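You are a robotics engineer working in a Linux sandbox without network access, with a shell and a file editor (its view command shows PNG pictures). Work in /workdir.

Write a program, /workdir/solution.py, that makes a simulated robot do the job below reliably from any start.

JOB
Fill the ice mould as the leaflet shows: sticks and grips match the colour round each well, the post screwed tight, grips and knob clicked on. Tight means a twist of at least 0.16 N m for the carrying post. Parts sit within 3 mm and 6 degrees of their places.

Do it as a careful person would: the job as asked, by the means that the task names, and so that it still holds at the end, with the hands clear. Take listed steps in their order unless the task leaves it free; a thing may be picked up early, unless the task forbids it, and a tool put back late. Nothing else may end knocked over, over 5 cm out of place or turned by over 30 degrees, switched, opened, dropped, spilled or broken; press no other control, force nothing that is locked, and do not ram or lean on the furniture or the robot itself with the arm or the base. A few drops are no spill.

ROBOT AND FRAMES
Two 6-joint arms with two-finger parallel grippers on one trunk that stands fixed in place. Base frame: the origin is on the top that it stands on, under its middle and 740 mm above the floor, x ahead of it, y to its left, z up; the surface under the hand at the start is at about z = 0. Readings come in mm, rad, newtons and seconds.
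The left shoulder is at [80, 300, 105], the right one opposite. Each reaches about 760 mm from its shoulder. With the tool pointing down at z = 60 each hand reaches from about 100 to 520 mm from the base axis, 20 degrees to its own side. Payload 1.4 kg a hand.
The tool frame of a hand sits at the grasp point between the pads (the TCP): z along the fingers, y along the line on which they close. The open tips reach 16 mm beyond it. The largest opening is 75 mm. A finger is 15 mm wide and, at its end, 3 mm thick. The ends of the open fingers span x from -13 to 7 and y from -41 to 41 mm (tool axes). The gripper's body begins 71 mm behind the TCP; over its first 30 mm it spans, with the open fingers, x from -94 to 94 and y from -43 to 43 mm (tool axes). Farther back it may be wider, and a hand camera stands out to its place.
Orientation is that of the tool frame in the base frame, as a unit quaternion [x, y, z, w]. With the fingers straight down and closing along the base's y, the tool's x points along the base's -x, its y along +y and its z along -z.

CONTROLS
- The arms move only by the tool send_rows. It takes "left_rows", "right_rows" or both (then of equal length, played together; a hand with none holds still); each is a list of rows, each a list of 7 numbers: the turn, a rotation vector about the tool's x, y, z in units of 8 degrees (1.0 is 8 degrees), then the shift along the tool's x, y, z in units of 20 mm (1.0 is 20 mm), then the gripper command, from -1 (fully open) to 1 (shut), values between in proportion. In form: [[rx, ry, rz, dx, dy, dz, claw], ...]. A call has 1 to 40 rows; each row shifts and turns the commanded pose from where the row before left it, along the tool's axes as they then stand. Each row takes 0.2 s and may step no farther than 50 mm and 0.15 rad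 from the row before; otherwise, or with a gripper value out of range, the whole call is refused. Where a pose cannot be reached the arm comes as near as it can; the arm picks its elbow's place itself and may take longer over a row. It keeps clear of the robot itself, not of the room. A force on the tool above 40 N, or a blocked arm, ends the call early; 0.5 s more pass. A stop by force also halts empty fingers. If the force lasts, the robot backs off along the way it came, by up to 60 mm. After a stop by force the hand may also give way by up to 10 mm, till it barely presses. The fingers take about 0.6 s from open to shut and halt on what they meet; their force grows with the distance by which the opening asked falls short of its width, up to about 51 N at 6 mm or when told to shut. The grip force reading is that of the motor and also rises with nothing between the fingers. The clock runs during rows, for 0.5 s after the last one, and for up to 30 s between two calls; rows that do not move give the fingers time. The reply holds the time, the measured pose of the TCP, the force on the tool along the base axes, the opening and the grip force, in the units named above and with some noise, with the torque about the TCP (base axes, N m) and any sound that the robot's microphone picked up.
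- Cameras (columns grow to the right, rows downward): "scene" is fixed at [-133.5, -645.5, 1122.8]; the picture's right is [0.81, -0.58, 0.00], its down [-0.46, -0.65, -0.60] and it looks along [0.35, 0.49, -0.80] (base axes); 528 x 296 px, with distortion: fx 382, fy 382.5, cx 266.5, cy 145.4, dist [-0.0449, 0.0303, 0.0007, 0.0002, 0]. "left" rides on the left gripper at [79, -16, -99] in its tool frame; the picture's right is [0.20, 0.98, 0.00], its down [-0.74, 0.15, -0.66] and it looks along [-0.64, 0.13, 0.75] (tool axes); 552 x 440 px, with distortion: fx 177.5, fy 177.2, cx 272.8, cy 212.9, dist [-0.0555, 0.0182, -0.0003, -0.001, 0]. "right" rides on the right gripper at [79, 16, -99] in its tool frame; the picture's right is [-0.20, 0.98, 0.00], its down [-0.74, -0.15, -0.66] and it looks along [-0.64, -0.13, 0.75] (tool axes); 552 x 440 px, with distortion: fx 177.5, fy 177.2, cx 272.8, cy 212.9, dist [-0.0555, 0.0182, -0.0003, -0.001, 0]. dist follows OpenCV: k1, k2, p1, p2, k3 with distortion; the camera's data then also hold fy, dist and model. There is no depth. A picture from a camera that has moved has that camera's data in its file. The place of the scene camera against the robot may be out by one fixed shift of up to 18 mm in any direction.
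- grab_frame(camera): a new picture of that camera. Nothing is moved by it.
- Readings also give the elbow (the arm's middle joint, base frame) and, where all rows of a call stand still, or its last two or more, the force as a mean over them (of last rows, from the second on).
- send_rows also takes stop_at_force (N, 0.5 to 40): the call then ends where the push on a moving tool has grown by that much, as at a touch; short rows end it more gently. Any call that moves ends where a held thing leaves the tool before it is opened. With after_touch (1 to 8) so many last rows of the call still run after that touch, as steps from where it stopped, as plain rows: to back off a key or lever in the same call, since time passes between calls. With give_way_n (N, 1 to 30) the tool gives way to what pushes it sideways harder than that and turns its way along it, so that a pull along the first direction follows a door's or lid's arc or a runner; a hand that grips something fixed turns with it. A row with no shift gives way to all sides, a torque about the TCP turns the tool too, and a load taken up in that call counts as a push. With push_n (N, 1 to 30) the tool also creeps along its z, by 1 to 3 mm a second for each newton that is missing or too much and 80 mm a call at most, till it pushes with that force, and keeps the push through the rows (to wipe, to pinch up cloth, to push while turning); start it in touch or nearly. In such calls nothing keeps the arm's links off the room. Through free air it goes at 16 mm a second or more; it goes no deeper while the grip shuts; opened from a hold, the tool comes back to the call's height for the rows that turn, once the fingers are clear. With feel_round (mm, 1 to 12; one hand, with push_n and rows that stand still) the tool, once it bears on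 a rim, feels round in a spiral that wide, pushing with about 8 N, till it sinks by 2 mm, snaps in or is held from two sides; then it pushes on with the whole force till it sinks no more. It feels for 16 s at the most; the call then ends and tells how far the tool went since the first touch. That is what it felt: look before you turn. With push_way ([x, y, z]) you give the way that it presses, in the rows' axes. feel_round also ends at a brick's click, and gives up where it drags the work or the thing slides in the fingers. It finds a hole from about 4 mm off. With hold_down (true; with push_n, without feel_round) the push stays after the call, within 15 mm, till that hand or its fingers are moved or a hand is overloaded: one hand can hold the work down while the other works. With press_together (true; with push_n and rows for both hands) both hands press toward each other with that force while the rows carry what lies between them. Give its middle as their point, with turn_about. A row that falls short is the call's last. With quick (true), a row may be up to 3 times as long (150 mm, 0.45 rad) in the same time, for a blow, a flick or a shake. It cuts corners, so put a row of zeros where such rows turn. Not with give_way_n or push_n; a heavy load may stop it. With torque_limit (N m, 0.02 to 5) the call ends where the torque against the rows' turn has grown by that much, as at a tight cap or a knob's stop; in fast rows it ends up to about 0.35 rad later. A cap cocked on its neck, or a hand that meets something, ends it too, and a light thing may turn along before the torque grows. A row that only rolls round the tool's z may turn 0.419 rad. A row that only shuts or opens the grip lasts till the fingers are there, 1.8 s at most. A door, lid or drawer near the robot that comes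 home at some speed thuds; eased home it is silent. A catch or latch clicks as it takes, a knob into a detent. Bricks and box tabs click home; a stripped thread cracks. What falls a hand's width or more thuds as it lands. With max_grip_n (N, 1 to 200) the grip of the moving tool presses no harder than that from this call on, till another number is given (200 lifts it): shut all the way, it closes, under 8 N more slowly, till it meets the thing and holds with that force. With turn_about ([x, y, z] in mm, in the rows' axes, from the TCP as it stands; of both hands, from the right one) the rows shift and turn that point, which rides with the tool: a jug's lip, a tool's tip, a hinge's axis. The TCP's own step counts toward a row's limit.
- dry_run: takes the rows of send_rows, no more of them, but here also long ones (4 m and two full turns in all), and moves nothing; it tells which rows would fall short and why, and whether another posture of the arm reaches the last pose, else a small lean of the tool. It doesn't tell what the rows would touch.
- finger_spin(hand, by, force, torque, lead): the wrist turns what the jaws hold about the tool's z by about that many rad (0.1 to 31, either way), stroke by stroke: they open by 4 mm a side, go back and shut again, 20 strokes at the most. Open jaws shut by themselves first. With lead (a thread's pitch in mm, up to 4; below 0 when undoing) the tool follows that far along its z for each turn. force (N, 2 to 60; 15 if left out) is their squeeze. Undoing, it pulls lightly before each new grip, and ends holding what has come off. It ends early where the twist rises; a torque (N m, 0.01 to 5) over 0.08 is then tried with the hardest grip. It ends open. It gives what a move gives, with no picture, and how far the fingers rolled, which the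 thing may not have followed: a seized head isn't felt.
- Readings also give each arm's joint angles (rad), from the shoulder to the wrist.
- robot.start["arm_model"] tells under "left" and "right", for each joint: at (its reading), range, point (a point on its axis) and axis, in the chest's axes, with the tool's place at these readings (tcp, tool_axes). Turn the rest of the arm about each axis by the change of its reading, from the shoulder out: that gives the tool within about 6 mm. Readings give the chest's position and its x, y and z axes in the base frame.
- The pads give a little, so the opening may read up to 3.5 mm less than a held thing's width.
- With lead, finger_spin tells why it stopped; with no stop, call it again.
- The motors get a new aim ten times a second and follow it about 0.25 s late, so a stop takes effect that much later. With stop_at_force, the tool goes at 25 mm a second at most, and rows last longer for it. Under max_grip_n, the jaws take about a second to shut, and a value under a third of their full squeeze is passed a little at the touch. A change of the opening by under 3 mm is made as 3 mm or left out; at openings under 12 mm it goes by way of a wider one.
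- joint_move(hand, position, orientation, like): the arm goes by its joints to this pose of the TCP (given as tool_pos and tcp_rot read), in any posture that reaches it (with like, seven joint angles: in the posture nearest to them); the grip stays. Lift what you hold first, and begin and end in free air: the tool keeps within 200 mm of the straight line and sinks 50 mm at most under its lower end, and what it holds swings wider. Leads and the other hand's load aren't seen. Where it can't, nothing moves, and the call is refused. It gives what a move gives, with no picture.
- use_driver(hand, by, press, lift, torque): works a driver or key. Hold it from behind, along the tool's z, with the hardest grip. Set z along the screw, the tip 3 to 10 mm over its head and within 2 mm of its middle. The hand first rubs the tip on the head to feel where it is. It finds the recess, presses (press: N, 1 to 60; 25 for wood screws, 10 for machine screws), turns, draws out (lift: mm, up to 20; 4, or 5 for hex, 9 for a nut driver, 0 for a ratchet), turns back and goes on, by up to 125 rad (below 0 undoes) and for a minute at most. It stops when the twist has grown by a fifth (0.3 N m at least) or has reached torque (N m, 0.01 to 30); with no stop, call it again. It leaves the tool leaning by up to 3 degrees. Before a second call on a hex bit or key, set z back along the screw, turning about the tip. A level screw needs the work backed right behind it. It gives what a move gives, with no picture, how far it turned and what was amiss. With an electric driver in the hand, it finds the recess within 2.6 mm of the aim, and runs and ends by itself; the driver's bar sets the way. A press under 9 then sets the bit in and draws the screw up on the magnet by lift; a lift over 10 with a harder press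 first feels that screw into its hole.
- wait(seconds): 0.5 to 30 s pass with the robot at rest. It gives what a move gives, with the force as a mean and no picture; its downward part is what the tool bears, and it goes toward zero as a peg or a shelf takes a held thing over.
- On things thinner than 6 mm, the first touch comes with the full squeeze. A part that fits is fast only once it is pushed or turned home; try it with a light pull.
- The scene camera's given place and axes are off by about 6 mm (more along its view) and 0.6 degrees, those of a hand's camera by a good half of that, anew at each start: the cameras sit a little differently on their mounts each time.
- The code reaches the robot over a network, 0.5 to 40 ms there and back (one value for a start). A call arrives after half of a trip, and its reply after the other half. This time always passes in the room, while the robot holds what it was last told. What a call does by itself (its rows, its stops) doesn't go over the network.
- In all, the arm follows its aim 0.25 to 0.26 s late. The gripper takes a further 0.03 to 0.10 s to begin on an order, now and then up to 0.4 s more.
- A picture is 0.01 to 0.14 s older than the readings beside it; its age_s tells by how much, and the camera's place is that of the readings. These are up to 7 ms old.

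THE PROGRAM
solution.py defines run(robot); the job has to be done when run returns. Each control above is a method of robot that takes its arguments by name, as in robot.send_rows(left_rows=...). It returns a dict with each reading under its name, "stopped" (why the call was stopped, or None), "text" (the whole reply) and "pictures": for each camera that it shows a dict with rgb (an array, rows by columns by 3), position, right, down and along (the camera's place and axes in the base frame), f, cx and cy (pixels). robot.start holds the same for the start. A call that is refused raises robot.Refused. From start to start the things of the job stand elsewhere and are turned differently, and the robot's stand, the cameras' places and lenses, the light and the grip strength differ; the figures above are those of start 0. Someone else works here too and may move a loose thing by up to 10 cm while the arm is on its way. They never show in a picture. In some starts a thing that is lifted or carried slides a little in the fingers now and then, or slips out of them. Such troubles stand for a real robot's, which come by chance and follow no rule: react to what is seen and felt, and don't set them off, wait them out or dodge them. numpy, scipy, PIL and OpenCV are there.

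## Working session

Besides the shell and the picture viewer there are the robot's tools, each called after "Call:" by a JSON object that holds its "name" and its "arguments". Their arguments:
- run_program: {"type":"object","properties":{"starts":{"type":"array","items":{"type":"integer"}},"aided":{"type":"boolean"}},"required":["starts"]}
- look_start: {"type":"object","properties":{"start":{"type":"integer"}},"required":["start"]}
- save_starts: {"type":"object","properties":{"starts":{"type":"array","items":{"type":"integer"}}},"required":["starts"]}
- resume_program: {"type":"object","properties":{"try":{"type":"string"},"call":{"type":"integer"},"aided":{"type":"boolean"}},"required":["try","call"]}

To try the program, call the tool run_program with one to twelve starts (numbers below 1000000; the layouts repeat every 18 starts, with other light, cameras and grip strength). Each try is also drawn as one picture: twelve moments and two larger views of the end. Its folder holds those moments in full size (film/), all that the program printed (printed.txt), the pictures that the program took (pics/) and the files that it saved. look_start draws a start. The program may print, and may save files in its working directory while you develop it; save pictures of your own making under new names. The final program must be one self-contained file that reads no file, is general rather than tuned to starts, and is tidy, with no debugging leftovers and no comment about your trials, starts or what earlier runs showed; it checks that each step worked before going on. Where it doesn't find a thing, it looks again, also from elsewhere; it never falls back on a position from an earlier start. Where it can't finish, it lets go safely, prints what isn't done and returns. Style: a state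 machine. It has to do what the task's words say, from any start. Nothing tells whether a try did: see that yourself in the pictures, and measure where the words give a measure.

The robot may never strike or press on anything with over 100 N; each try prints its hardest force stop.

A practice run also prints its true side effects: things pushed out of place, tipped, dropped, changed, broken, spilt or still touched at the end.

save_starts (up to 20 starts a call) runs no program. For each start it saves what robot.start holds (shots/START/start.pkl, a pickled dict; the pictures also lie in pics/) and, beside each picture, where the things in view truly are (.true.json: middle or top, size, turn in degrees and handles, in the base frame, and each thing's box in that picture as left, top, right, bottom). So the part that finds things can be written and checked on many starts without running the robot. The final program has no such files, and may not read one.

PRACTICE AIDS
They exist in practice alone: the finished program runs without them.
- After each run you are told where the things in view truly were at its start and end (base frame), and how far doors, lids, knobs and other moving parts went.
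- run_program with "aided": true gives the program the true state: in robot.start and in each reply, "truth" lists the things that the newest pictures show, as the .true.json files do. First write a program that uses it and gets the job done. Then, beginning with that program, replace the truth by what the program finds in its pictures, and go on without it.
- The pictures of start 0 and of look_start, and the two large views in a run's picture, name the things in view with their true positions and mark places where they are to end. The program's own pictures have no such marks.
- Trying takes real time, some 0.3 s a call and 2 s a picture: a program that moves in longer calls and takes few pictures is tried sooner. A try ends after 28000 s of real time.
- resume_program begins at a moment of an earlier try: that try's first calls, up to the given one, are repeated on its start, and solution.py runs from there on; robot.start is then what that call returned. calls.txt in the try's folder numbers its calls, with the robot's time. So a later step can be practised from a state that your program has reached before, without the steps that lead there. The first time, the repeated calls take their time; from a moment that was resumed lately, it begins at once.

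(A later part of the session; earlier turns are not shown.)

Call:
{"name": "run_program", "arguments": {"starts": [1,2,3,5,6,7,10,11,12,13,14,15], "aided": true}}

```text
start 1: the program ran to its end; ended at 115 s after 64 calls; force stops 0; side effects: none; picture: runs/018_start1/film.png
truly, at the start (base frame, mm): freezer block middle [288.0, -51.0, 22.0], turned -96.0 degrees; mould tube middle [162.0, 285.0, 29.0], turned -90.0 degrees; cucumber stick middle [297.0, 135.0, 34.0], turned -90.0 degrees; mould tube middle [162.0, 210.0, 29.0], turned -90.0 degrees; carrot stick middle [297.0, 285.0, 34.0], turned -90.0 degrees; mould tube middle [162.0, 135.0, 29.0], turned -90.0 degrees; beetroot stick middle [357.0, 210.0, 34.0], turned -90.0 degrees; mould tube middle [222.0, 285.0, 29.0], turned -90.0 degrees; cucumber stick middle [357.0, 285.0, 34.0], turned -90.0 degrees; mould tube middle [222.0, 210.0, 29.0], turned -90.0 degrees; carrot stick middle [357.0, 135.0, 34.0], turned -90.0 degrees; mould tube middle [222.0, 135.0, 29.0], turned -90.0 degrees; beetroot stick middle [297.0, 210.0, 34.0], turned -90.0 degrees; carrying post middle [351.0, -287.0, 61.0], turned -93.0 degrees; carrying knob middle [346.0, -382.0, 20.0], turned -93.0 degrees; green grip middle [228.0, -331.0, 29.0], turned -93.0 degrees
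truly, at the end (base frame, mm): freezer block middle [288.0, -51.0, 22.0], turned -96.0 degrees; mould tube middle [162.0, 285.0, 29.0], turned -90.0 degrees; cucumber stick middle [297.0, 135.0, 34.0], turned -90.0 degrees; mould tube middle [162.0, 210.0, 29.0], turned -90.0 degrees; carrot stick middle [297.0, 285.0, 34.0], turned -90.0 degrees; mould tube middle [162.0, 135.0, 29.0], turned -90.0 degrees; beetroot stick middle [357.0, 210.0, 34.0], turned -90.0 degrees; mould tube middle [222.0, 285.0, 29.0], turned -90.0 degrees; cucumber stick middle [357.0, 285.0, 34.0], turned -90.0 degrees; mould tube middle [222.0, 210.0, 29.0], turned -90.0 degrees; carrot stick middle [357.0, 135.0, 34.0], turned -90.0 degrees; mould tube middle [222.0, 135.0, 29.0], turned -90.0 degrees; beetroot stick middle [297.0, 210.0, 34.0], turned -90.0 degrees; carrying post middle [351.0, -287.0, 61.0], turned -93.0 degrees; green grip middle [228.0, -331.0, 29.0], turned -93.0 degrees; orange grip middle [165.0, -403.0, 29.0], turned -93.0 degrees
CALIBRATE: the left arm didn't get to its place
real 213 s, cpu 14 s, 64 calls, sim 115 s

start 2: the program ran to its end; ended at 105 s after 57 calls; force stops 0; side effects: none; picture: runs/018_start2/film.png
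truly, at the start (base frame, mm): freezer block middle [255.0, -143.0, 22.0], turned -86.0 degrees; mould tube middle [162.0, 185.0, 29.0], turned -90.0 degrees; cucumber stick middle [297.0, 35.0, 34.0], turned -90.0 degrees; mould tube middle [162.0, 110.0, 29.0], turned -90.0 degrees; carrot stick middle [297.0, 185.0, 34.0], turned -90.0 degrees; mould tube middle [162.0, 35.0, 29.0], turned -90.0 degrees; beetroot stick middle [357.0, 110.0, 34.0], turned -90.0 degrees; mould tube middle [222.0, 185.0, 29.0], turned -90.0 degrees; cucumber stick middle [357.0, 185.0, 34.0], turned -90.0 degrees; mould tube middle [222.0, 110.0, 29.0], turned -90.0 degrees; carrot stick middle [357.0, 35.0, 34.0], turned -90.0 degrees; mould tube middle [222.0, 35.0, 29.0], turned -90.0 degrees; beetroot stick middle [297.0, 110.0, 34.0], turned -90.0 degrees; carrying post middle [345.0, -384.0, 61.0], turned -92.0 degrees; carrying knob middle [342.0, -479.0, 20.0], turned -92.0 degrees; green grip middle [224.0, -430.0, 29.0], turned -92.0 degrees
truly, at the end (base frame, mm): freezer block middle [255.0, -143.0, 22.0], turned -86.0 degrees; mould tube middle [162.0, 185.0, 29.0], turned -90.0 degrees; cucumber stick middle [297.0, 35.0, 34.0], turned -90.0 degrees; mould tube middle [162.0, 110.0, 29.0], turned -90.0 degrees; carrot stick middle [297.0, 185.0, 34.0], turned -90.0 degrees; mould tube middle [162.0, 35.0, 29.0], turned -90.0 degrees; beetroot stick middle [357.0, 110.0, 34.0], turned -90.0 degrees; mould tube middle [222.0, 185.0, 29.0], turned -90.0 degrees; cucumber stick middle [357.0, 185.0, 34.0], turned -90.0 degrees; mould tube middle [222.0, 110.0, 29.0], turned -90.0 degrees; carrot stick middle [357.0, 35.0, 34.0], turned -90.0 degrees; mould tube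 middle [222.0, 35.0, 29.0], turned -90.0 degrees; beetroot stick middle [297.0, 110.0, 34.0], turned -90.0 degrees; carrying post middle [345.0, -384.0, 61.0], turned -92.0 degrees; carrying knob middle [342.0, -479.0, 20.0], turned -92.0 degrees; green grip middle [224.0, -430.0, 29.0], turned -92.0 degrees
CALIBRATE: the left arm didn't get to its place
real 180 s, cpu 11 s, 57 calls, sim 105 s

start 3: the program ran to its end; ended at 82 s after 45 calls; force stops 0; side effects: none; picture: runs/018_start3/film.png
truly, at the start (base frame, mm): freezer block middle [374.0, 10.0, 22.0], turned -96.0 degrees; mould tube middle [262.0, 335.0, 29.0], turned -90.0 degrees; cucumber stick middle [397.0, 185.0, 34.0], turned -90.0 degrees; mould tube middle [262.0, 260.0, 29.0], turned -90.0 degrees; carrot stick middle [397.0, 335.0, 34.0], turned -90.0 degrees; mould tube middle [262.0, 185.0, 29.0], turned -90.0 degrees; beetroot stick middle [457.0, 260.0, 34.0], turned -90.0 degrees; mould tube middle [322.0, 335.0, 29.0], turned -90.0 degrees; cucumber stick middle [457.0, 335.0, 34.0], turned -90.0 degrees; mould tube middle [322.0, 260.0, 29.0], turned -90.0 degrees; carrot stick middle [457.0, 185.0, 34.0], turned -90.0 degrees; mould tube middle [322.0, 185.0, 29.0], turned -90.0 degrees; beetroot stick middle [397.0, 260.0, 34.0], turned -90.0 degrees; carrying post middle [438.0, -240.0, 61.0], turned -96.0 degrees; carrying knob middle [429.0, -335.0, 20.0], turned -96.0 degrees; green grip middle [314.0, -278.0, 29.0], turned -96.0 degrees
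truly, at the end (base frame, mm): freezer block middle [374.0, 10.0, 22.0], turned -96.0 degrees; mould tube middle [262.0, 335.0, 29.0], turned -90.0 degrees; cucumber stick middle [397.0, 185.0, 34.0], turned -90.0 degrees; mould tube middle [262.0, 260.0, 29.0], turned -90.0 degrees; carrot stick middle [397.0, 335.0, 34.0], turned -90.0 degrees; mould tube middle [262.0, 185.0, 29.0], turned -90.0 degrees; beetroot stick middle [457.0, 260.0, 34.0], turned -90.0 degrees; mould tube middle [322.0, 335.0, 29.0], turned -90.0 degrees; cucumber stick middle [457.0, 335.0, 34.0], turned -90.0 degrees; mould tube middle [322.0, 260.0, 29.0], turned -90.0 degrees; carrot stick middle [457.0, 185.0, 34.0], turned -90.0 degrees; mould tube middle [322.0, 185.0, 29.0], turned -90.0 degrees; beetroot stick middle [397.0, 260.0, 34.0], turned -90.0 degrees; carrying post middle [438.0, -240.0, 61.0], turned -96.0 degrees; carrying knob middle [429.0, -335.0, 20.0], turned -96.0 degrees; green grip middle [314.0, -278.0, 29.0], turned -96.0 degrees

real 164 s, cpu 9 s, 45 calls, sim 82 s

start 5: the program ran to its end; ended at 78 s after 43 calls; force stops 0; side effects: none; picture: runs/018_start5/film.png
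truly, at the start (base frame, mm): freezer block middle [373.0, -7.0, 22.0], turned -98.0 degrees; mould tube middle [259.0, 368.0, 29.0], turned -94.0 degrees; cucumber stick middle [383.0, 208.0, 34.0], turned -94.0 degrees; mould tube middle [254.0, 293.0, 29.0], turned -94.0 degrees; carrot stick middle [394.0, 358.0, 34.0], turned -94.0 degrees; mould tube middle [248.0, 219.0, 29.0], turned -94.0 degrees; beetroot stick middle [448.0, 279.0, 34.0], turned -94.0 degrees; mould tube middle [319.0, 364.0, 29.0], turned -94.0 degrees; cucumber stick middle [454.0, 353.0, 34.0], turned -94.0 degrees; mould tube middle [314.0, 289.0, 29.0], turned -94.0 degrees; carrot stick middle [443.0, 204.0, 34.0], turned -94.0 degrees; mould tube middle [308.0, 214.0, 29.0], turned -94.0 degrees; beetroot stick middle [388.0, 283.0, 34.0], turned -94.0 degrees; carrying post middle [423.0, -226.0, 61.0], turned -91.0 degrees; carrying knob middle [420.0, -321.0, 20.0], turned -91.0 degrees; green grip middle [301.0, -273.0, 29.0], turned -91.0 degrees
truly, at the end (base frame, mm): freezer block middle [373.0, -7.0, 22.0], turned -98.0 degrees; mould tube middle [259.0, 368.0, 29.0], turned -94.0 degrees; cucumber stick middle [383.0, 208.0, 34.0], turned -94.0 degrees; mould tube middle [254.0, 293.0, 29.0], turned -94.0 degrees; carrot stick middle [394.0, 358.0, 34.0], turned -94.0 degrees; mould tube middle [248.0, 219.0, 29.0], turned -94.0 degrees; beetroot stick middle [448.0, 279.0, 34.0], turned -94.0 degrees; mould tube middle [319.0, 364.0, 29.0], turned -94.0 degrees; cucumber stick middle [454.0, 353.0, 34.0], turned -94.0 degrees; mould tube middle [314.0, 289.0, 29.0], turned -94.0 degrees; carrot stick middle [443.0, 204.0, 34.0], turned -94.0 degrees; mould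 tube middle [308.0, 214.0, 29.0], turned -94.0 degrees; beetroot stick middle [388.0, 283.0, 34.0], turned -94.0 degrees; carrying post middle [423.0, -226.0, 61.0], turned -91.0 degrees; carrying knob middle [420.0, -321.0, 20.0], turned -91.0 degrees; green grip middle [301.0, -273.0, 29.0], turned -91.0 degrees

real 150 s, cpu 9 s, 43 calls, sim 78 s

start 6: the program ran to its end; ended at 77 s after 43 calls; force stops 0; side effects: none; picture: runs/018_start6/film.png
truly, at the start (base frame, mm): freezer block middle [352.0, 12.0, 22.0], turned -87.0 degrees; mould tube middle [262.0, 335.0, 29.0], turned -90.0 degrees; cucumber stick middle [397.0, 185.0, 34.0], turned -90.0 degrees; mould tube middle [262.0, 260.0, 29.0], turned -90.0 degrees; carrot stick middle [397.0, 335.0, 34.0], turned -90.0 degrees; mould tube middle [262.0, 185.0, 29.0], turned -90.0 degrees; beetroot stick middle [457.0, 260.0, 34.0], turned -90.0 degrees; mould tube middle [322.0, 335.0, 29.0], turned -90.0 degrees; cucumber stick middle [457.0, 335.0, 34.0], turned -90.0 degrees; mould tube middle [322.0, 260.0, 29.0], turned -90.0 degrees; carrot stick middle [457.0, 185.0, 34.0], turned -90.0 degrees; mould tube middle [322.0, 185.0, 29.0], turned -90.0 degrees; beetroot stick middle [397.0, 260.0, 34.0], turned -90.0 degrees; carrying post middle [419.0, -197.0, 61.0], turned -83.0 degrees; carrying knob middle [431.0, -291.0, 20.0], turned -83.0 degrees; green grip middle [306.0, -262.0, 29.0], turned -83.0 degrees
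truly, at the end (base frame, mm): freezer block middle [352.0, 12.0, 22.0], turned -87.0 degrees; mould tube middle [262.0, 335.0, 29.0], turned -90.0 degrees; cucumber stick middle [397.0, 185.0, 34.0], turned -90.0 degrees; mould tube middle [262.0, 260.0, 29.0], turned -90.0 degrees; carrot stick middle [397.0, 335.0, 34.0], turned -90.0 degrees; mould tube middle [262.0, 185.0, 29.0], turned -90.0 degrees; beetroot stick middle [457.0, 260.0, 34.0], turned -90.0 degrees; mould tube middle [322.0, 335.0, 29.0], turned -90.0 degrees; cucumber stick middle [457.0, 335.0, 34.0], turned -90.0 degrees; mould tube middle [322.0, 260.0, 29.0], turned -90.0 degrees; carrot stick middle [457.0, 185.0, 34.0], turned -90.0 degrees; mould tube middle [322.0, 185.0, 29.0], turned -90.0 degrees; beetroot stick middle [397.0, 260.0, 34.0], turned -90.0 degrees; carrying post middle [419.0, -197.0, 61.0], turned -83.0 degrees; carrying knob middle [431.0, -291.0, 20.0], turned -83.0 degrees; green grip middle [306.0, -262.0, 29.0], turned -83.0 degrees

real 146 s, cpu 8 s, 43 calls, sim 77 s

start 7: the program ran to its end; ended at 79 s after 43 calls; force stops 0; side effects: none; picture: runs/018_start7/film.png
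truly, at the start (base frame, mm): freezer block middle [356.0, -84.0, 22.0], turned -86.0 degrees; mould tube middle [264.0, 246.0, 29.0], turned -93.0 degrees; cucumber stick middle [391.0, 90.0, 34.0], turned -93.0 degrees; mould tube middle [260.0, 171.0, 29.0], turned -93.0 degrees; carrot stick middle [398.0, 239.0, 34.0], turned -93.0 degrees; mould tube middle [256.0, 96.0, 29.0], turned -93.0 degrees; beetroot stick middle [455.0, 162.0, 34.0], turned -93.0 degrees; mould tube middle [323.0, 243.0, 29.0], turned -93.0 degrees; cucumber stick middle [458.0, 237.0, 34.0], turned -93.0 degrees; mould tube middle [320.0, 168.0, 29.0], turned -93.0 degrees; carrot stick middle [451.0, 87.0, 34.0], turned -93.0 degrees; mould tube middle [316.0, 93.0, 29.0], turned -93.0 degrees; beetroot stick middle [395.0, 165.0, 34.0], turned -93.0 degrees; carrying post middle [443.0, -292.0, 61.0], turned -93.0 degrees; carrying knob middle [438.0, -387.0, 20.0], turned -93.0 degrees; green grip middle [320.0, -336.0, 29.0], turned -93.0 degrees
truly, at the end (base frame, mm): freezer block middle [356.0, -84.0, 22.0], turned -86.0 degrees; mould tube middle [264.0, 246.0, 29.0], turned -93.0 degrees; cucumber stick middle [391.0, 90.0, 34.0], turned -93.0 degrees; mould tube middle [260.0, 171.0, 29.0], turned -93.0 degrees; carrot stick middle [398.0, 239.0, 34.0], turned -93.0 degrees; mould tube middle [256.0, 96.0, 29.0], turned -93.0 degrees; beetroot stick middle [455.0, 162.0, 34.0], turned -93.0 degrees; mould tube middle [323.0, 243.0, 29.0], turned -93.0 degrees; cucumber stick middle [458.0, 237.0, 34.0], turned -93.0 degrees; mould tube middle [320.0, 168.0, 29.0], turned -93.0 degrees; carrot stick middle [451.0, 87.0, 34.0], turned -93.0 degrees; mould tube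 middle [316.0, 93.0, 29.0], turned -93.0 degrees; beetroot stick middle [395.0, 165.0, 34.0], turned -93.0 degrees; carrying post middle [443.0, -292.0, 61.0], turned -93.0 degrees; carrying knob middle [438.0, -387.0, 20.0], turned -93.0 degrees; green grip middle [320.0, -336.0, 29.0], turned -93.0 degrees

real 135 s, cpu 9 s, 43 calls, sim 79 s

start 10: the program ran to its end; ended at 83 s after 43 calls; force stops 0; side effects: none; picture: runs/018_start10/film.png
truly, at the start (base frame, mm): freezer block middle [301.0, 11.0, 22.0], turned -97.0 degrees; mould tube middle [212.0, 335.0, 29.0], turned -90.0 degrees; cucumber stick middle [347.0, 185.0, 34.0], turned -90.0 degrees; mould tube middle [212.0, 260.0, 29.0], turned -90.0 degrees; carrot stick middle [347.0, 335.0, 34.0], turned -90.0 degrees; mould tube middle [212.0, 185.0, 29.0], turned -90.0 degrees; beetroot stick middle [407.0, 260.0, 34.0], turned -90.0 degrees; mould tube middle [272.0, 335.0, 29.0], turned -90.0 degrees; cucumber stick middle [407.0, 335.0, 34.0], turned -90.0 degrees; mould tube middle [272.0, 260.0, 29.0], turned -90.0 degrees; carrot stick middle [407.0, 185.0, 34.0], turned -90.0 degrees; mould tube middle [272.0, 185.0, 29.0], turned -90.0 degrees; beetroot stick middle [347.0, 260.0, 34.0], turned -90.0 degrees; carrying post middle [389.0, -223.0, 61.0], turned -83.0 degrees; carrying knob middle [400.0, -318.0, 20.0], turned -83.0 degrees; green grip middle [276.0, -287.0, 29.0], turned -83.0 degrees
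truly, at the end (base frame, mm): freezer block middle [301.0, 11.0, 22.0], turned -97.0 degrees; mould tube middle [212.0, 335.0, 29.0], turned -90.0 degrees; cucumber stick middle [347.0, 185.0, 34.0], turned -90.0 degrees; mould tube middle [212.0, 260.0, 29.0], turned -90.0 degrees; carrot stick middle [347.0, 335.0, 34.0], turned -90.0 degrees; mould tube middle [212.0, 185.0, 29.0], turned -90.0 degrees; beetroot stick middle [407.0, 260.0, 34.0], turned -90.0 degrees; mould tube middle [272.0, 335.0, 29.0], turned -90.0 degrees; cucumber stick middle [407.0, 335.0, 34.0], turned -90.0 degrees; mould tube middle [272.0, 260.0, 29.0], turned -90.0 degrees; carrot stick middle [407.0, 185.0, 34.0], turned -90.0 degrees; mould tube middle [272.0, 185.0, 29.0], turned -90.0 degrees; beetroot stick middle [347.0, 260.0, 34.0], turned -90.0 degrees; carrying post middle [389.0, -223.0, 61.0], turned -83.0 degrees; carrying knob middle [400.0, -318.0, 20.0], turned -83.0 degrees; green grip middle [276.0, -287.0, 29.0], turned -83.0 degrees

real 140 s, cpu 8 s, 43 calls, sim 83 s

start 11: the program ran to its end; ended at 117 s after 60 calls; force stops 0; side effects: none; picture: runs/018_start11/film.png
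truly, at the start (base frame, mm): freezer block middle [313.0, -59.0, 22.0], turned -84.0 degrees; mould tube middle [212.0, 285.0, 29.0], turned -90.0 degrees; cucumber stick middle [347.0, 135.0, 34.0], turned -90.0 degrees; mould tube middle [212.0, 210.0, 29.0], turned -90.0 degrees; carrot stick middle [347.0, 285.0, 34.0], turned -90.0 degrees; mould tube middle [212.0, 135.0, 29.0], turned -90.0 degrees; beetroot stick middle [407.0, 210.0, 34.0], turned -90.0 degrees; mould tube middle [272.0, 285.0, 29.0], turned -90.0 degrees; cucumber stick middle [407.0, 285.0, 34.0], turned -90.0 degrees; mould tube middle [272.0, 210.0, 29.0], turned -90.0 degrees; carrot stick middle [407.0, 135.0, 34.0], turned -90.0 degrees; mould tube middle [272.0, 135.0, 29.0], turned -90.0 degrees; beetroot stick middle [347.0, 210.0, 34.0], turned -90.0 degrees; carrying post middle [391.0, -266.0, 61.0], turned -89.0 degrees; carrying knob middle [393.0, -361.0, 20.0], turned -89.0 degrees; green grip middle [272.0, -318.0, 29.0], turned -89.0 degrees
truly, at the end (base frame, mm): freezer block middle [313.0, -59.0, 22.0], turned -84.0 degrees; mould tube middle [212.0, 285.0, 29.0], turned -90.0 degrees; cucumber stick middle [347.0, 135.0, 34.0], turned -90.0 degrees; mould tube middle [212.0, 210.0, 29.0], turned -90.0 degrees; carrot stick middle [347.0, 285.0, 34.0], turned -90.0 degrees; mould tube middle [212.0, 135.0, 29.0], turned -90.0 degrees; beetroot stick middle [407.0, 210.0, 34.0], turned -90.0 degrees; mould tube middle [272.0, 285.0, 29.0], turned -90.0 degrees; cucumber stick middle [407.0, 285.0, 34.0], turned -90.0 degrees; mould tube middle [272.0, 210.0, 29.0], turned -90.0 degrees; carrot stick middle [407.0, 135.0, 34.0], turned -90.0 degrees; mould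 tube middle [272.0, 135.0, 29.0], turned -90.0 degrees; beetroot stick middle [347.0, 210.0, 34.0], turned -90.0 degrees; carrying post middle [391.0, -266.0, 61.0], turned -89.0 degrees; carrying knob middle [393.0, -361.0, 20.0], turned -89.0 degrees; green grip middle [272.0, -318.0, 29.0], turned -89.0 degrees
SURVEY: not found: post
real 197 s, cpu 15 s, 60 calls, sim 117 s

start 12: the program ran to its end; ended at 78 s after 43 calls; force stops 0; side effects: none; picture: runs/018_start12/film.png
truly, at the start (base frame, mm): freezer block middle [293.0, 8.0, 22.0], turned -86.0 degrees; mould tube middle [214.0, 358.0, 29.0], turned -93.0 degrees; cucumber stick middle [342.0, 201.0, 34.0], turned -93.0 degrees; mould tube middle [211.0, 283.0, 29.0], turned -93.0 degrees; carrot stick middle [349.0, 351.0, 34.0], turned -93.0 degrees; beetroot stick middle [405.0, 273.0, 34.0], turned -93.0 degrees; mould tube middle [274.0, 355.0, 29.0], turned -93.0 degrees; cucumber stick middle [409.0, 348.0, 34.0], turned -93.0 degrees; mould tube middle [271.0, 280.0, 29.0], turned -93.0 degrees; carrot stick middle [402.0, 199.0, 34.0], turned -93.0 degrees; mould tube middle [267.0, 205.0, 29.0], turned -93.0 degrees; beetroot stick middle [346.0, 276.0, 34.0], turned -93.0 degrees; carrying post middle [403.0, -225.0, 61.0], turned -90.0 degrees; carrying knob middle [403.0, -320.0, 20.0], turned -90.0 degrees; green grip middle [283.0, -275.0, 29.0], turned -90.0 degrees; orange grip middle [223.0, -350.0, 29.0], turned -90.0 degrees
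truly, at the end (base frame, mm): freezer block middle [293.0, 8.0, 22.0], turned -86.0 degrees; mould tube middle [214.0, 358.0, 29.0], turned -93.0 degrees; cucumber stick middle [342.0, 201.0, 34.0], turned -93.0 degrees; mould tube middle [211.0, 283.0, 29.0], turned -93.0 degrees; carrot stick middle [349.0, 351.0, 34.0], turned -93.0 degrees; mould tube middle [207.0, 208.0, 29.0], turned -93.0 degrees; beetroot stick middle [405.0, 273.0, 34.0], turned -93.0 degrees; mould tube middle [274.0, 355.0, 29.0], turned -93.0 degrees; cucumber stick middle [409.0, 348.0, 34.0], turned -93.0 degrees; mould tube middle [271.0, 280.0, 29.0], turned -93.0 degrees; carrot stick middle [402.0, 199.0, 34.0], turned -93.0 degrees; mould tube middle [267.0, 205.0, 29.0], turned -93.0 degrees; beetroot stick middle [346.0, 276.0, 34.0], turned -93.0 degrees; carrying post middle [403.0, -225.0, 61.0], turned -90.0 degrees; carrying knob middle [403.0, -320.0, 20.0], turned -90.0 degrees; green grip middle [283.0, -275.0, 29.0], turned -90.0 degrees

real 161 s, cpu 8 s, 43 calls, sim 78 s

start 13: the program ran to its end; ended at 116 s after 61 calls; force stops 0; side effects: none; picture: runs/018_start13/film.png
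truly, at the start (base frame, mm): freezer block middle [295.0, -44.0, 22.0], turned -95.0 degrees; mould tube middle [212.0, 285.0, 29.0], turned -90.0 degrees; cucumber stick middle [347.0, 135.0, 34.0], turned -90.0 degrees; mould tube middle [212.0, 210.0, 29.0], turned -90.0 degrees; carrot stick middle [347.0, 285.0, 34.0], turned -90.0 degrees; mould tube middle [212.0, 135.0, 29.0], turned -90.0 degrees; beetroot stick middle [407.0, 210.0, 34.0], turned -90.0 degrees; mould tube middle [272.0, 285.0, 29.0], turned -90.0 degrees; cucumber stick middle [407.0, 285.0, 34.0], turned -90.0 degrees; mould tube middle [272.0, 210.0, 29.0], turned -90.0 degrees; carrot stick middle [407.0, 135.0, 34.0], turned -90.0 degrees; mould tube middle [272.0, 135.0, 29.0], turned -90.0 degrees; beetroot stick middle [347.0, 210.0, 34.0], turned -90.0 degrees; carrying post middle [400.0, -259.0, 61.0], turned -95.0 degrees; carrying knob middle [391.0, -354.0, 20.0], turned -95.0 degrees; green grip middle [276.0, -297.0, 29.0], turned -95.0 degrees
truly, at the end (base frame, mm): freezer block middle [376.0, -73.0, 22.0], turned -90.0 degrees; mould tube middle [212.0, 285.0, 29.0], turned -90.0 degrees; cucumber stick middle [347.0, 135.0, 34.0], turned -90.0 degrees; mould tube middle [212.0, 210.0, 29.0], turned -90.0 degrees; carrot stick middle [347.0, 285.0, 34.0], turned -90.0 degrees; mould tube middle [212.0, 135.0, 29.0], turned -90.0 degrees; beetroot stick middle [407.0, 210.0, 34.0], turned -90.0 degrees; mould tube middle [272.0, 285.0, 29.0], turned -90.0 degrees; cucumber stick middle [407.0, 285.0, 34.0], turned -90.0 degrees; mould tube middle [272.0, 210.0, 29.0], turned -90.0 degrees; carrot stick middle [407.0, 135.0, 34.0], turned -90.0 degrees; mould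 tube middle [272.0, 135.0, 29.0], turned -90.0 degrees; beetroot stick middle [347.0, 210.0, 34.0], turned -90.0 degrees; carrying post middle [400.0, -259.0, 61.0], turned -95.0 degrees; carrying knob middle [391.0, -354.0, 20.0], turned -95.0 degrees; green grip middle [276.0, -297.0, 29.0], turned -95.0 degrees

real 233 s, cpu 12 s, 61 calls, sim 116 s

start 14: the program ran to its end; ended at 83 s after 43 calls; force stops 0; side effects: none; picture: runs/018_start14/film.png
truly, at the start (base frame, mm): freezer block middle [369.0, -148.0, 22.0], turned -91.0 degrees; mould tube middle [262.0, 185.0, 29.0], turned -90.0 degrees; cucumber stick middle [397.0, 35.0, 34.0], turned -90.0 degrees; mould tube middle [262.0, 110.0, 29.0], turned -90.0 degrees; carrot stick middle [397.0, 185.0, 34.0], turned -90.0 degrees; mould tube middle [262.0, 35.0, 29.0], turned -90.0 degrees; beetroot stick middle [457.0, 110.0, 34.0], turned -90.0 degrees; mould tube middle [322.0, 185.0, 29.0], turned -90.0 degrees; cucumber stick middle [457.0, 185.0, 34.0], turned -90.0 degrees; mould tube middle [322.0, 110.0, 29.0], turned -90.0 degrees; carrot stick middle [457.0, 35.0, 34.0], turned -90.0 degrees; mould tube middle [322.0, 35.0, 29.0], turned -90.0 degrees; beetroot stick middle [397.0, 110.0, 34.0], turned -90.0 degrees; carrying post middle [429.0, -398.0, 61.0], turned -97.0 degrees; carrying knob middle [417.0, -492.0, 20.0], turned -97.0 degrees; green grip middle [303.0, -433.0, 29.0], turned -97.0 degrees
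truly, at the end (base frame, mm): freezer block middle [369.0, -148.0, 22.0], turned -91.0 degrees; mould tube middle [262.0, 185.0, 29.0], turned -90.0 degrees; cucumber stick middle [397.0, 35.0, 34.0], turned -90.0 degrees; mould tube middle [262.0, 110.0, 29.0], turned -90.0 degrees; carrot stick middle [397.0, 185.0, 34.0], turned -90.0 degrees; mould tube middle [262.0, 35.0, 29.0], turned -90.0 degrees; beetroot stick middle [457.0, 110.0, 34.0], turned -90.0 degrees; mould tube middle [322.0, 185.0, 29.0], turned -90.0 degrees; cucumber stick middle [457.0, 185.0, 34.0], turned -90.0 degrees; mould tube middle [322.0, 110.0, 29.0], turned -90.0 degrees; carrot stick middle [457.0, 35.0, 34.0], turned -90.0 degrees; mould tube middle [322.0, 35.0, 29.0], turned -90.0 degrees; beetroot stick middle [397.0, 110.0, 34.0], turned -90.0 degrees; carrying post middle [429.0, -398.0, 61.0], turned -97.0 degrees; carrying knob middle [417.0, -492.0, 20.0], turned -97.0 degrees; green grip middle [303.0, -433.0, 29.0], turned -97.0 degrees

real 161 s, cpu 9 s, 43 calls, sim 83 s

start 15: the program ran to its end; ended at 81 s after 45 calls; force stops 0; side effects: none; picture: runs/018_start15/film.png
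truly, at the start (base frame, mm): freezer block middle [313.0, 45.0, 22.0], turned -83.0 degrees; mould tube middle [212.0, 385.0, 29.0], turned -90.0 degrees; cucumber stick middle [347.0, 235.0, 34.0], turned -90.0 degrees; mould tube middle [212.0, 310.0, 29.0], turned -90.0 degrees; carrot stick middle [347.0, 385.0, 34.0], turned -90.0 degrees; mould tube middle [212.0, 235.0, 29.0], turned -90.0 degrees; beetroot stick middle [407.0, 310.0, 34.0], turned -90.0 degrees; mould tube middle [272.0, 385.0, 29.0], turned -90.0 degrees; cucumber stick middle [407.0, 385.0, 34.0], turned -90.0 degrees; mould tube middle [272.0, 310.0, 29.0], turned -90.0 degrees; carrot stick middle [407.0, 235.0, 34.0], turned -90.0 degrees; mould tube middle [272.0, 235.0, 29.0], turned -90.0 degrees; beetroot stick middle [347.0, 310.0, 34.0], turned -90.0 degrees; carrying post middle [389.0, -186.0, 61.0], turned -87.0 degrees; carrying knob middle [394.0, -281.0, 20.0], turned -87.0 degrees; green grip middle [272.0, -243.0, 29.0], turned -87.0 degrees
truly, at the end (base frame, mm): freezer block middle [313.0, 45.0, 22.0], turned -83.0 degrees; mould tube middle [212.0, 385.0, 29.0], turned -90.0 degrees; cucumber stick middle [347.0, 235.0, 34.0], turned -90.0 degrees; mould tube middle [212.0, 310.0, 29.0], turned -90.0 degrees; carrot stick middle [347.0, 385.0, 34.0], turned -90.0 degrees; mould tube middle [212.0, 235.0, 29.0], turned -90.0 degrees; beetroot stick middle [407.0, 310.0, 34.0], turned -90.0 degrees; mould tube middle [272.0, 385.0, 29.0], turned -90.0 degrees; cucumber stick middle [407.0, 385.0, 34.0], turned -90.0 degrees; mould tube middle [272.0, 310.0, 29.0], turned -90.0 degrees; carrot stick middle [407.0, 235.0, 34.0], turned -90.0 degrees; mould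 tube middle [272.0, 235.0, 29.0], turned -90.0 degrees; beetroot stick middle [347.0, 310.0, 34.0], turned -90.0 degrees; carrying post middle [389.0, -186.0, 61.0], turned -87.0 degrees; carrying knob middle [394.0, -281.0, 20.0], turned -87.0 degrees; green grip middle [272.0, -243.0, 29.0], turned -87.0 degrees

real 167 s, cpu 9 s, 45 calls, sim 80 s
```

```bash
cd /workdir; for s in 1 2 3 5 6 7 10 11 12 13 14 15; do stat -c '%n %y' runs/018_start$s/rec.pkl runs/018_start$s/film.png | cut -c1-60 | tr '\n' ' '; echo; done; cut -c1-170 runs/018_start1/log.txt; cut -c1-170 runs/018_start2/log.txt | head -30
```

```text
runs/018_start1/rec.pkl 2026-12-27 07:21:48.252077195 +0000 runs/018_start1/film.png 1970-01-01 00:00:00.000000000 +0000 
runs/018_start2/rec.pkl 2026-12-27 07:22:01.784077690 +0000 runs/018_start2/film.png 1970-01-01 00:00:00.000000000 +0000 
runs/018_start3/rec.pkl 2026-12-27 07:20:19.356073946 +0000 runs/018_start3/film.png 1970-01-01 00:00:00.000000000 +0000 
runs/018_start5/rec.pkl 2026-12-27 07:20:42.348074787 +0000 runs/018_start5/film.png 1970-01-01 00:00:00.000000000 +0000 
runs/018_start6/rec.pkl 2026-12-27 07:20:34.096074485 +0000 runs/018_start6/film.png 1970-01-01 00:00:00.000000000 +0000 
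runs/018_start7/rec.pkl 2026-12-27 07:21:17.752076081 +0000 runs/018_start7/film.png 1970-01-01 00:00:00.000000000 +0000 
runs/018_start10/rec.pkl 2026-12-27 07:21:23.812076302 +0000 runs/018_start10/film.png 1970-01-01 00:00:00.000000000 +000 
runs/018_start11/rec.pkl 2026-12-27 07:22:22.440078445 +0000 runs/018_start11/film.png 1970-01-01 00:00:00.000000000 +000 
runs/018_start12/rec.pkl 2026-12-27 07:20:16.344073836 +0000 runs/018_start12/film.png 1970-01-01 00:00:00.000000000 +000 
runs/018_start13/rec.pkl 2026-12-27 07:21:26.824076412 +0000 runs/018_start13/film.png 1970-01-01 00:00:00.000000000 +000 
runs/018_start14/rec.pkl 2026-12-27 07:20:49.932075064 +0000 runs/018_start14/film.png 1970-01-01 00:00:00.000000000 +000 
runs/018_start15/rec.pkl 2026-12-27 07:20:21.192074013 +0000 runs/018_start15/film.png 1970-01-01 00:00:00.000000000 +000 
#0 t=0 START 
#2 t=7 CALIBRATE 
      cal 1 misfit 0.01 [304.18 -47.2   30.  ] 24.6 [ -0.   -10.86 -10.33 -56.56  -2.24  -1.63] -1.1
      cal 2 misfit 0.22 [305.86 -53.31  30.  ] 25.0 [  0.    12.74 -18.97 -65.23  -8.73   9.45] 0.7
      cal 3 misfit 0.30 [307.63 -53.75  30.  ] 24.3 [ -0.    19.29  -4.31 -84.77  -7.89  -3.9 ] 5.5
      cal 4 misfit 0.40 [308.29 -54.06  30.  ] 24.4 [ -0.    16.92  -5.64 -86.64  -5.3   -3.47] 5.1
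      cal 5 misfit 0.51 [309.08 -53.84  30.  ] 24.3 [  0.    12.02  -4.29 -87.33  -3.21  -4.59] 5.2
CALIBRATE: the left arm didn't get to its place
#13 t=27 RECOVER 
      #14 follow* err [ 5.3  -6.23 -4.58] rot 16 F [-10.1   9.1  -5.6] T [-0.06 -0.15  0.1 ] gap 75.1
#15 t=29 CALIBRATE 
      cal 1 misfit 0.01 [303.81 -48.04  30.  ] 24.5 [ -0.   -12.85 -11.56 -54.86   0.48  -1.72] -1.0
      cal 2 misfit 0.06 [309.33 -54.7   30.  ] 24.5 [ -0.    26.12 -39.52 -59.96  -3.37  -1.12] 0.1
      cal 3 misfit 0.39 [307.72 -55.05  30.  ] 24.5 [  0.    23.81 -26.56 -67.66  -7.74   0.19] 1.9
      cal 4 misfit 0.39 [307.82 -55.12  30.  ] 24.5 [  0.    22.71 -20.69 -72.84  -6.98   0.04] 3.2
      cal 5 misfit 0.53 [307.83 -54.6   30.  ] 24.4 [  0.    21.25 -16.72 -75.84  -6.72  -1.73] 3.6
      cal 6 misfit 0.76 [309.06 -54.99  30.  ] 24.4 [ -0.    18.21 -15.74 -78.58  -3.3   -1.85] 4.0
      #28 follow err [  4.88 -10.82   4.61] rot 54 F [-2.4 10.2 -3.4] T [-0.12  0.03 -0.08] gap 75.1
      cal 7 misfit 0.82 [309.26 -54.63  30.  ] 24.4 [ -0.    18.97 -10.86 -83.75  -2.23  -1.21] 5.2
      #30 follow err [-1.66  2.4  -3.19] rot 22 F [ 2.5 -8.   3.9] T [0.08 0.13 0.08] gap 75.1
      cal 8 misfit 0.90 [309.   -54.28  30.  ] 24.4 [ -0.    17.07 -10.71 -81.92  -1.72  -0.99] 4.9
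#31 t=55 SURVEY 
      purple stick [319.57 207.75   4.06]
      purple stick [379.71 207.73   3.38]
      green stick [317.9  133.     4.51]
      green stick [378.72 282.64   4.36]
      orange stick [379.21 132.16   4.48]
      orange stick [317.17 281.66   4.82]
      tube [242.76 282.58   5.5 ]
      tube [183.14 282.04   6.68]
      tube [242.63 207.61   5.83]
      tube [242.65 133.38   6.69]
      tube [184.12 132.66   4.26]
      tube [183.67 207.86   6.02]
#38 t=70 CALIBRATE 
      #39 follow err [ 0.2   0.13 -4.72] rot 18 F [-0.9 -1.6  3.1] T [-0.08  0.09 -0.14] gap 75.1
      cal 1 misfit 0.00 [307.74 -55.22  30.  ] 17.0 [  0.    -4.25  -1.84 -13.63   9.74  -5.22] -0.3
      cal 1 misfit 0.01 [299.99 -41.45  30.  ] 18.3 [  0.     4.19  -2.86 -46.16   7.95 -20.86] -1.0
      cal 1 misfit 0.01 [295.98 -56.28  30.  ] 19.1 [ -0.    -7.     1.52 -50.51  -6.97 -23.15] -1.3
      cal 2 misfit 0.09 [286.22 -49.97  30.  ] 25.1 [  -0.     19.86  -12.56    1.07  -38.42 -138.39] 0.1
      cal 3 misfit 0.18 [286.49 -50.07  30.  ] 25.2 [  -0.     16.46   -5.55   -4.76  -39.72 -139.61] 1.5
      cal 4 misfit 0.25 [286.35 -50.11  30.  ] 25.0 [  -0.     16.94   -5.42   -6.24  -37.13 -135.27] 1.4
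      cal 5 misfit 0.49 [286.95 -49.37  30.  ] 24.9 [   0.     15.81   -5.41   -6.59  -39.34 -134.43] 1.2
      cal 6 misfit 0.53 [286.45 -48.71  30.  ] 24.9 [   0.     12.6    -8.73   -2.36  -42.33 -133.14] 0.1
      cal 7 misfit 0.53 [286.25 -48.82  30.  ] 24.9 [   0.     10.33   -3.32   -6.48  -42.75 -133.81] 0.7
      cal 8 misfit 0.88 [286.01 -48.65  30.  ] 24.9 [  -0.     10.55   -4.67   -5.19  -44.84 -134.34] 0.2
#58 t=104 LINK 
#58 t=104 SURVEY 
      purple stick [319.57 207.75   4.06]
      purple stick [379.71 207.73   3.38]
      green stick [317.9  133.     4.51]
      green stick [378.72 282.64   4.36]
      orange stick [379.21 132.16   4.48]
      orange stick [317.17 281.66   4.82]
      tube [242.76 282.58   5.5 ]
      tube [183.14 282.04   6.68]
      tube [242.63 207.61   5.83]
      tube [242.65 133.38   6.69]
      tube [184.12 132.66   4.26]
      tube [183.67 207.86   6.02]
      purple grip [ 247.85 -412.44    3.25]
      green grip [ 251.48 -336.02    3.99]
      orange grip [ 254.8  -260.97    4.1 ]
      post [ 372.67 -291.7     4.14]
      knob [ 369.48 -386.45    3.27]
      purple grip [ 194.15 -259.05    4.07]
      green grip [ 190.53 -334.31    3.3 ]
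      orange grip [ 187.13 -409.82    2.67]
#64 t=115 PICK right post at [ 372.67 -291.7     4.14] -> Site(kind='post', well=None) merit 19 lean 14
#0 t=0 START 
      #1 follow err [-4.53 -1.26 -0.32] rot 11 F [ 5.1 -2.4  3.9] T [ 0.05 -0.05  0.13] gap 75.0
#2 t=7 CALIBRATE 
      cal 1 misfit 0.01 [ 252.55 -136.08   30.  ] -25.1 [  0.    -0.45  -0.39  37.31  39.92 -12.43] 0.9
      cal 2 misfit 0.22 [ 248.18 -144.49   30.  ] -25.6 [  0.    27.18  -5.16  25.15  16.68 -13.5 ] 3.2
      cal 3 misfit 0.31 [ 249.74 -144.12   30.  ] -25.5 [  0.    25.48  -1.07  19.21  19.8  -11.64] 4.2
      cal 4 misfit 0.64 [ 251.61 -141.37   30.  ] -25.2 [ 0.   24.67  5.87 15.69 26.82 -9.85] 4.0
      #11 follow err [ 1.22  1.57 -7.25] rot 20 F [  5.1 -10.5   3.7] T [ 0.1   0.1  -0.13] gap 75.0
      cal 5 misfit 0.74 [ 251.33 -141.15   30.  ] -25.3 [  0.    26.75  10.81  12.09  28.43 -10.91] 4.5
CALIBRATE: the left arm didn't get to its place
#13 t=25 RECOVER 
#14 t=26 CALIBRATE 
      cal 1 misfit 0.01 [ 252.79 -135.96   30.  ] -25.1 [  0.    -0.58  -1.16  38.35  40.74 -12.58] 1.0
      cal 2 misfit 0.23 [ 250.21 -143.17   30.  ] -25.5 [  0.    26.94   3.    18.34  23.32 -13.58] 5.1
      cal 3 misfit 0.29 [ 250.29 -142.26   30.  ] -25.3 [ 0.   25.86 -0.45 23.16 26.15 -9.35] 3.5
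      cal 4 misfit 0.42 [ 250.54 -141.26   30.  ] -25.3 [  0.    21.73  10.72  14.74  29.82 -10.41] 5.0
      cal 5 misfit 0.50 [ 250.99 -141.42   30.  ] -25.4 [  0.    22.26  14.64  10.1   28.96 -11.65] 6.0
      cal 6 misfit 0.77 [ 251.3  -141.84   30.  ] -25.5 [  0.    24.66  17.42   5.    28.2  -13.69] 7.1
      cal 7 misfit 1.18 [ 251.17 -141.6    30.  ] -25.4 [  0.    23.73  16.17   6.94  29.06 -13.09] 6.1
      cal 8 misfit 1.05 [ 251.55 -141.96   30.  ] -25.4 [  0.    25.66   6.49  14.47  30.6  -12.61] 4.2
#30 t=52 SURVEY 
      orange stick [351.24  37.52   4.22]
      orange stick [292.38 186.68   4.11]
      purple stick [292.49 111.34   3.72]
      purple stick [352.87 111.65   3.04]
      green stick [350.32 186.17   4.74]
      green stick [291.69  36.39   4.63]
      tube [218.02  34.27   2.37]
      tube [216.05 185.75   5.4 ]
      tube [157.24  34.84   4.31]
```

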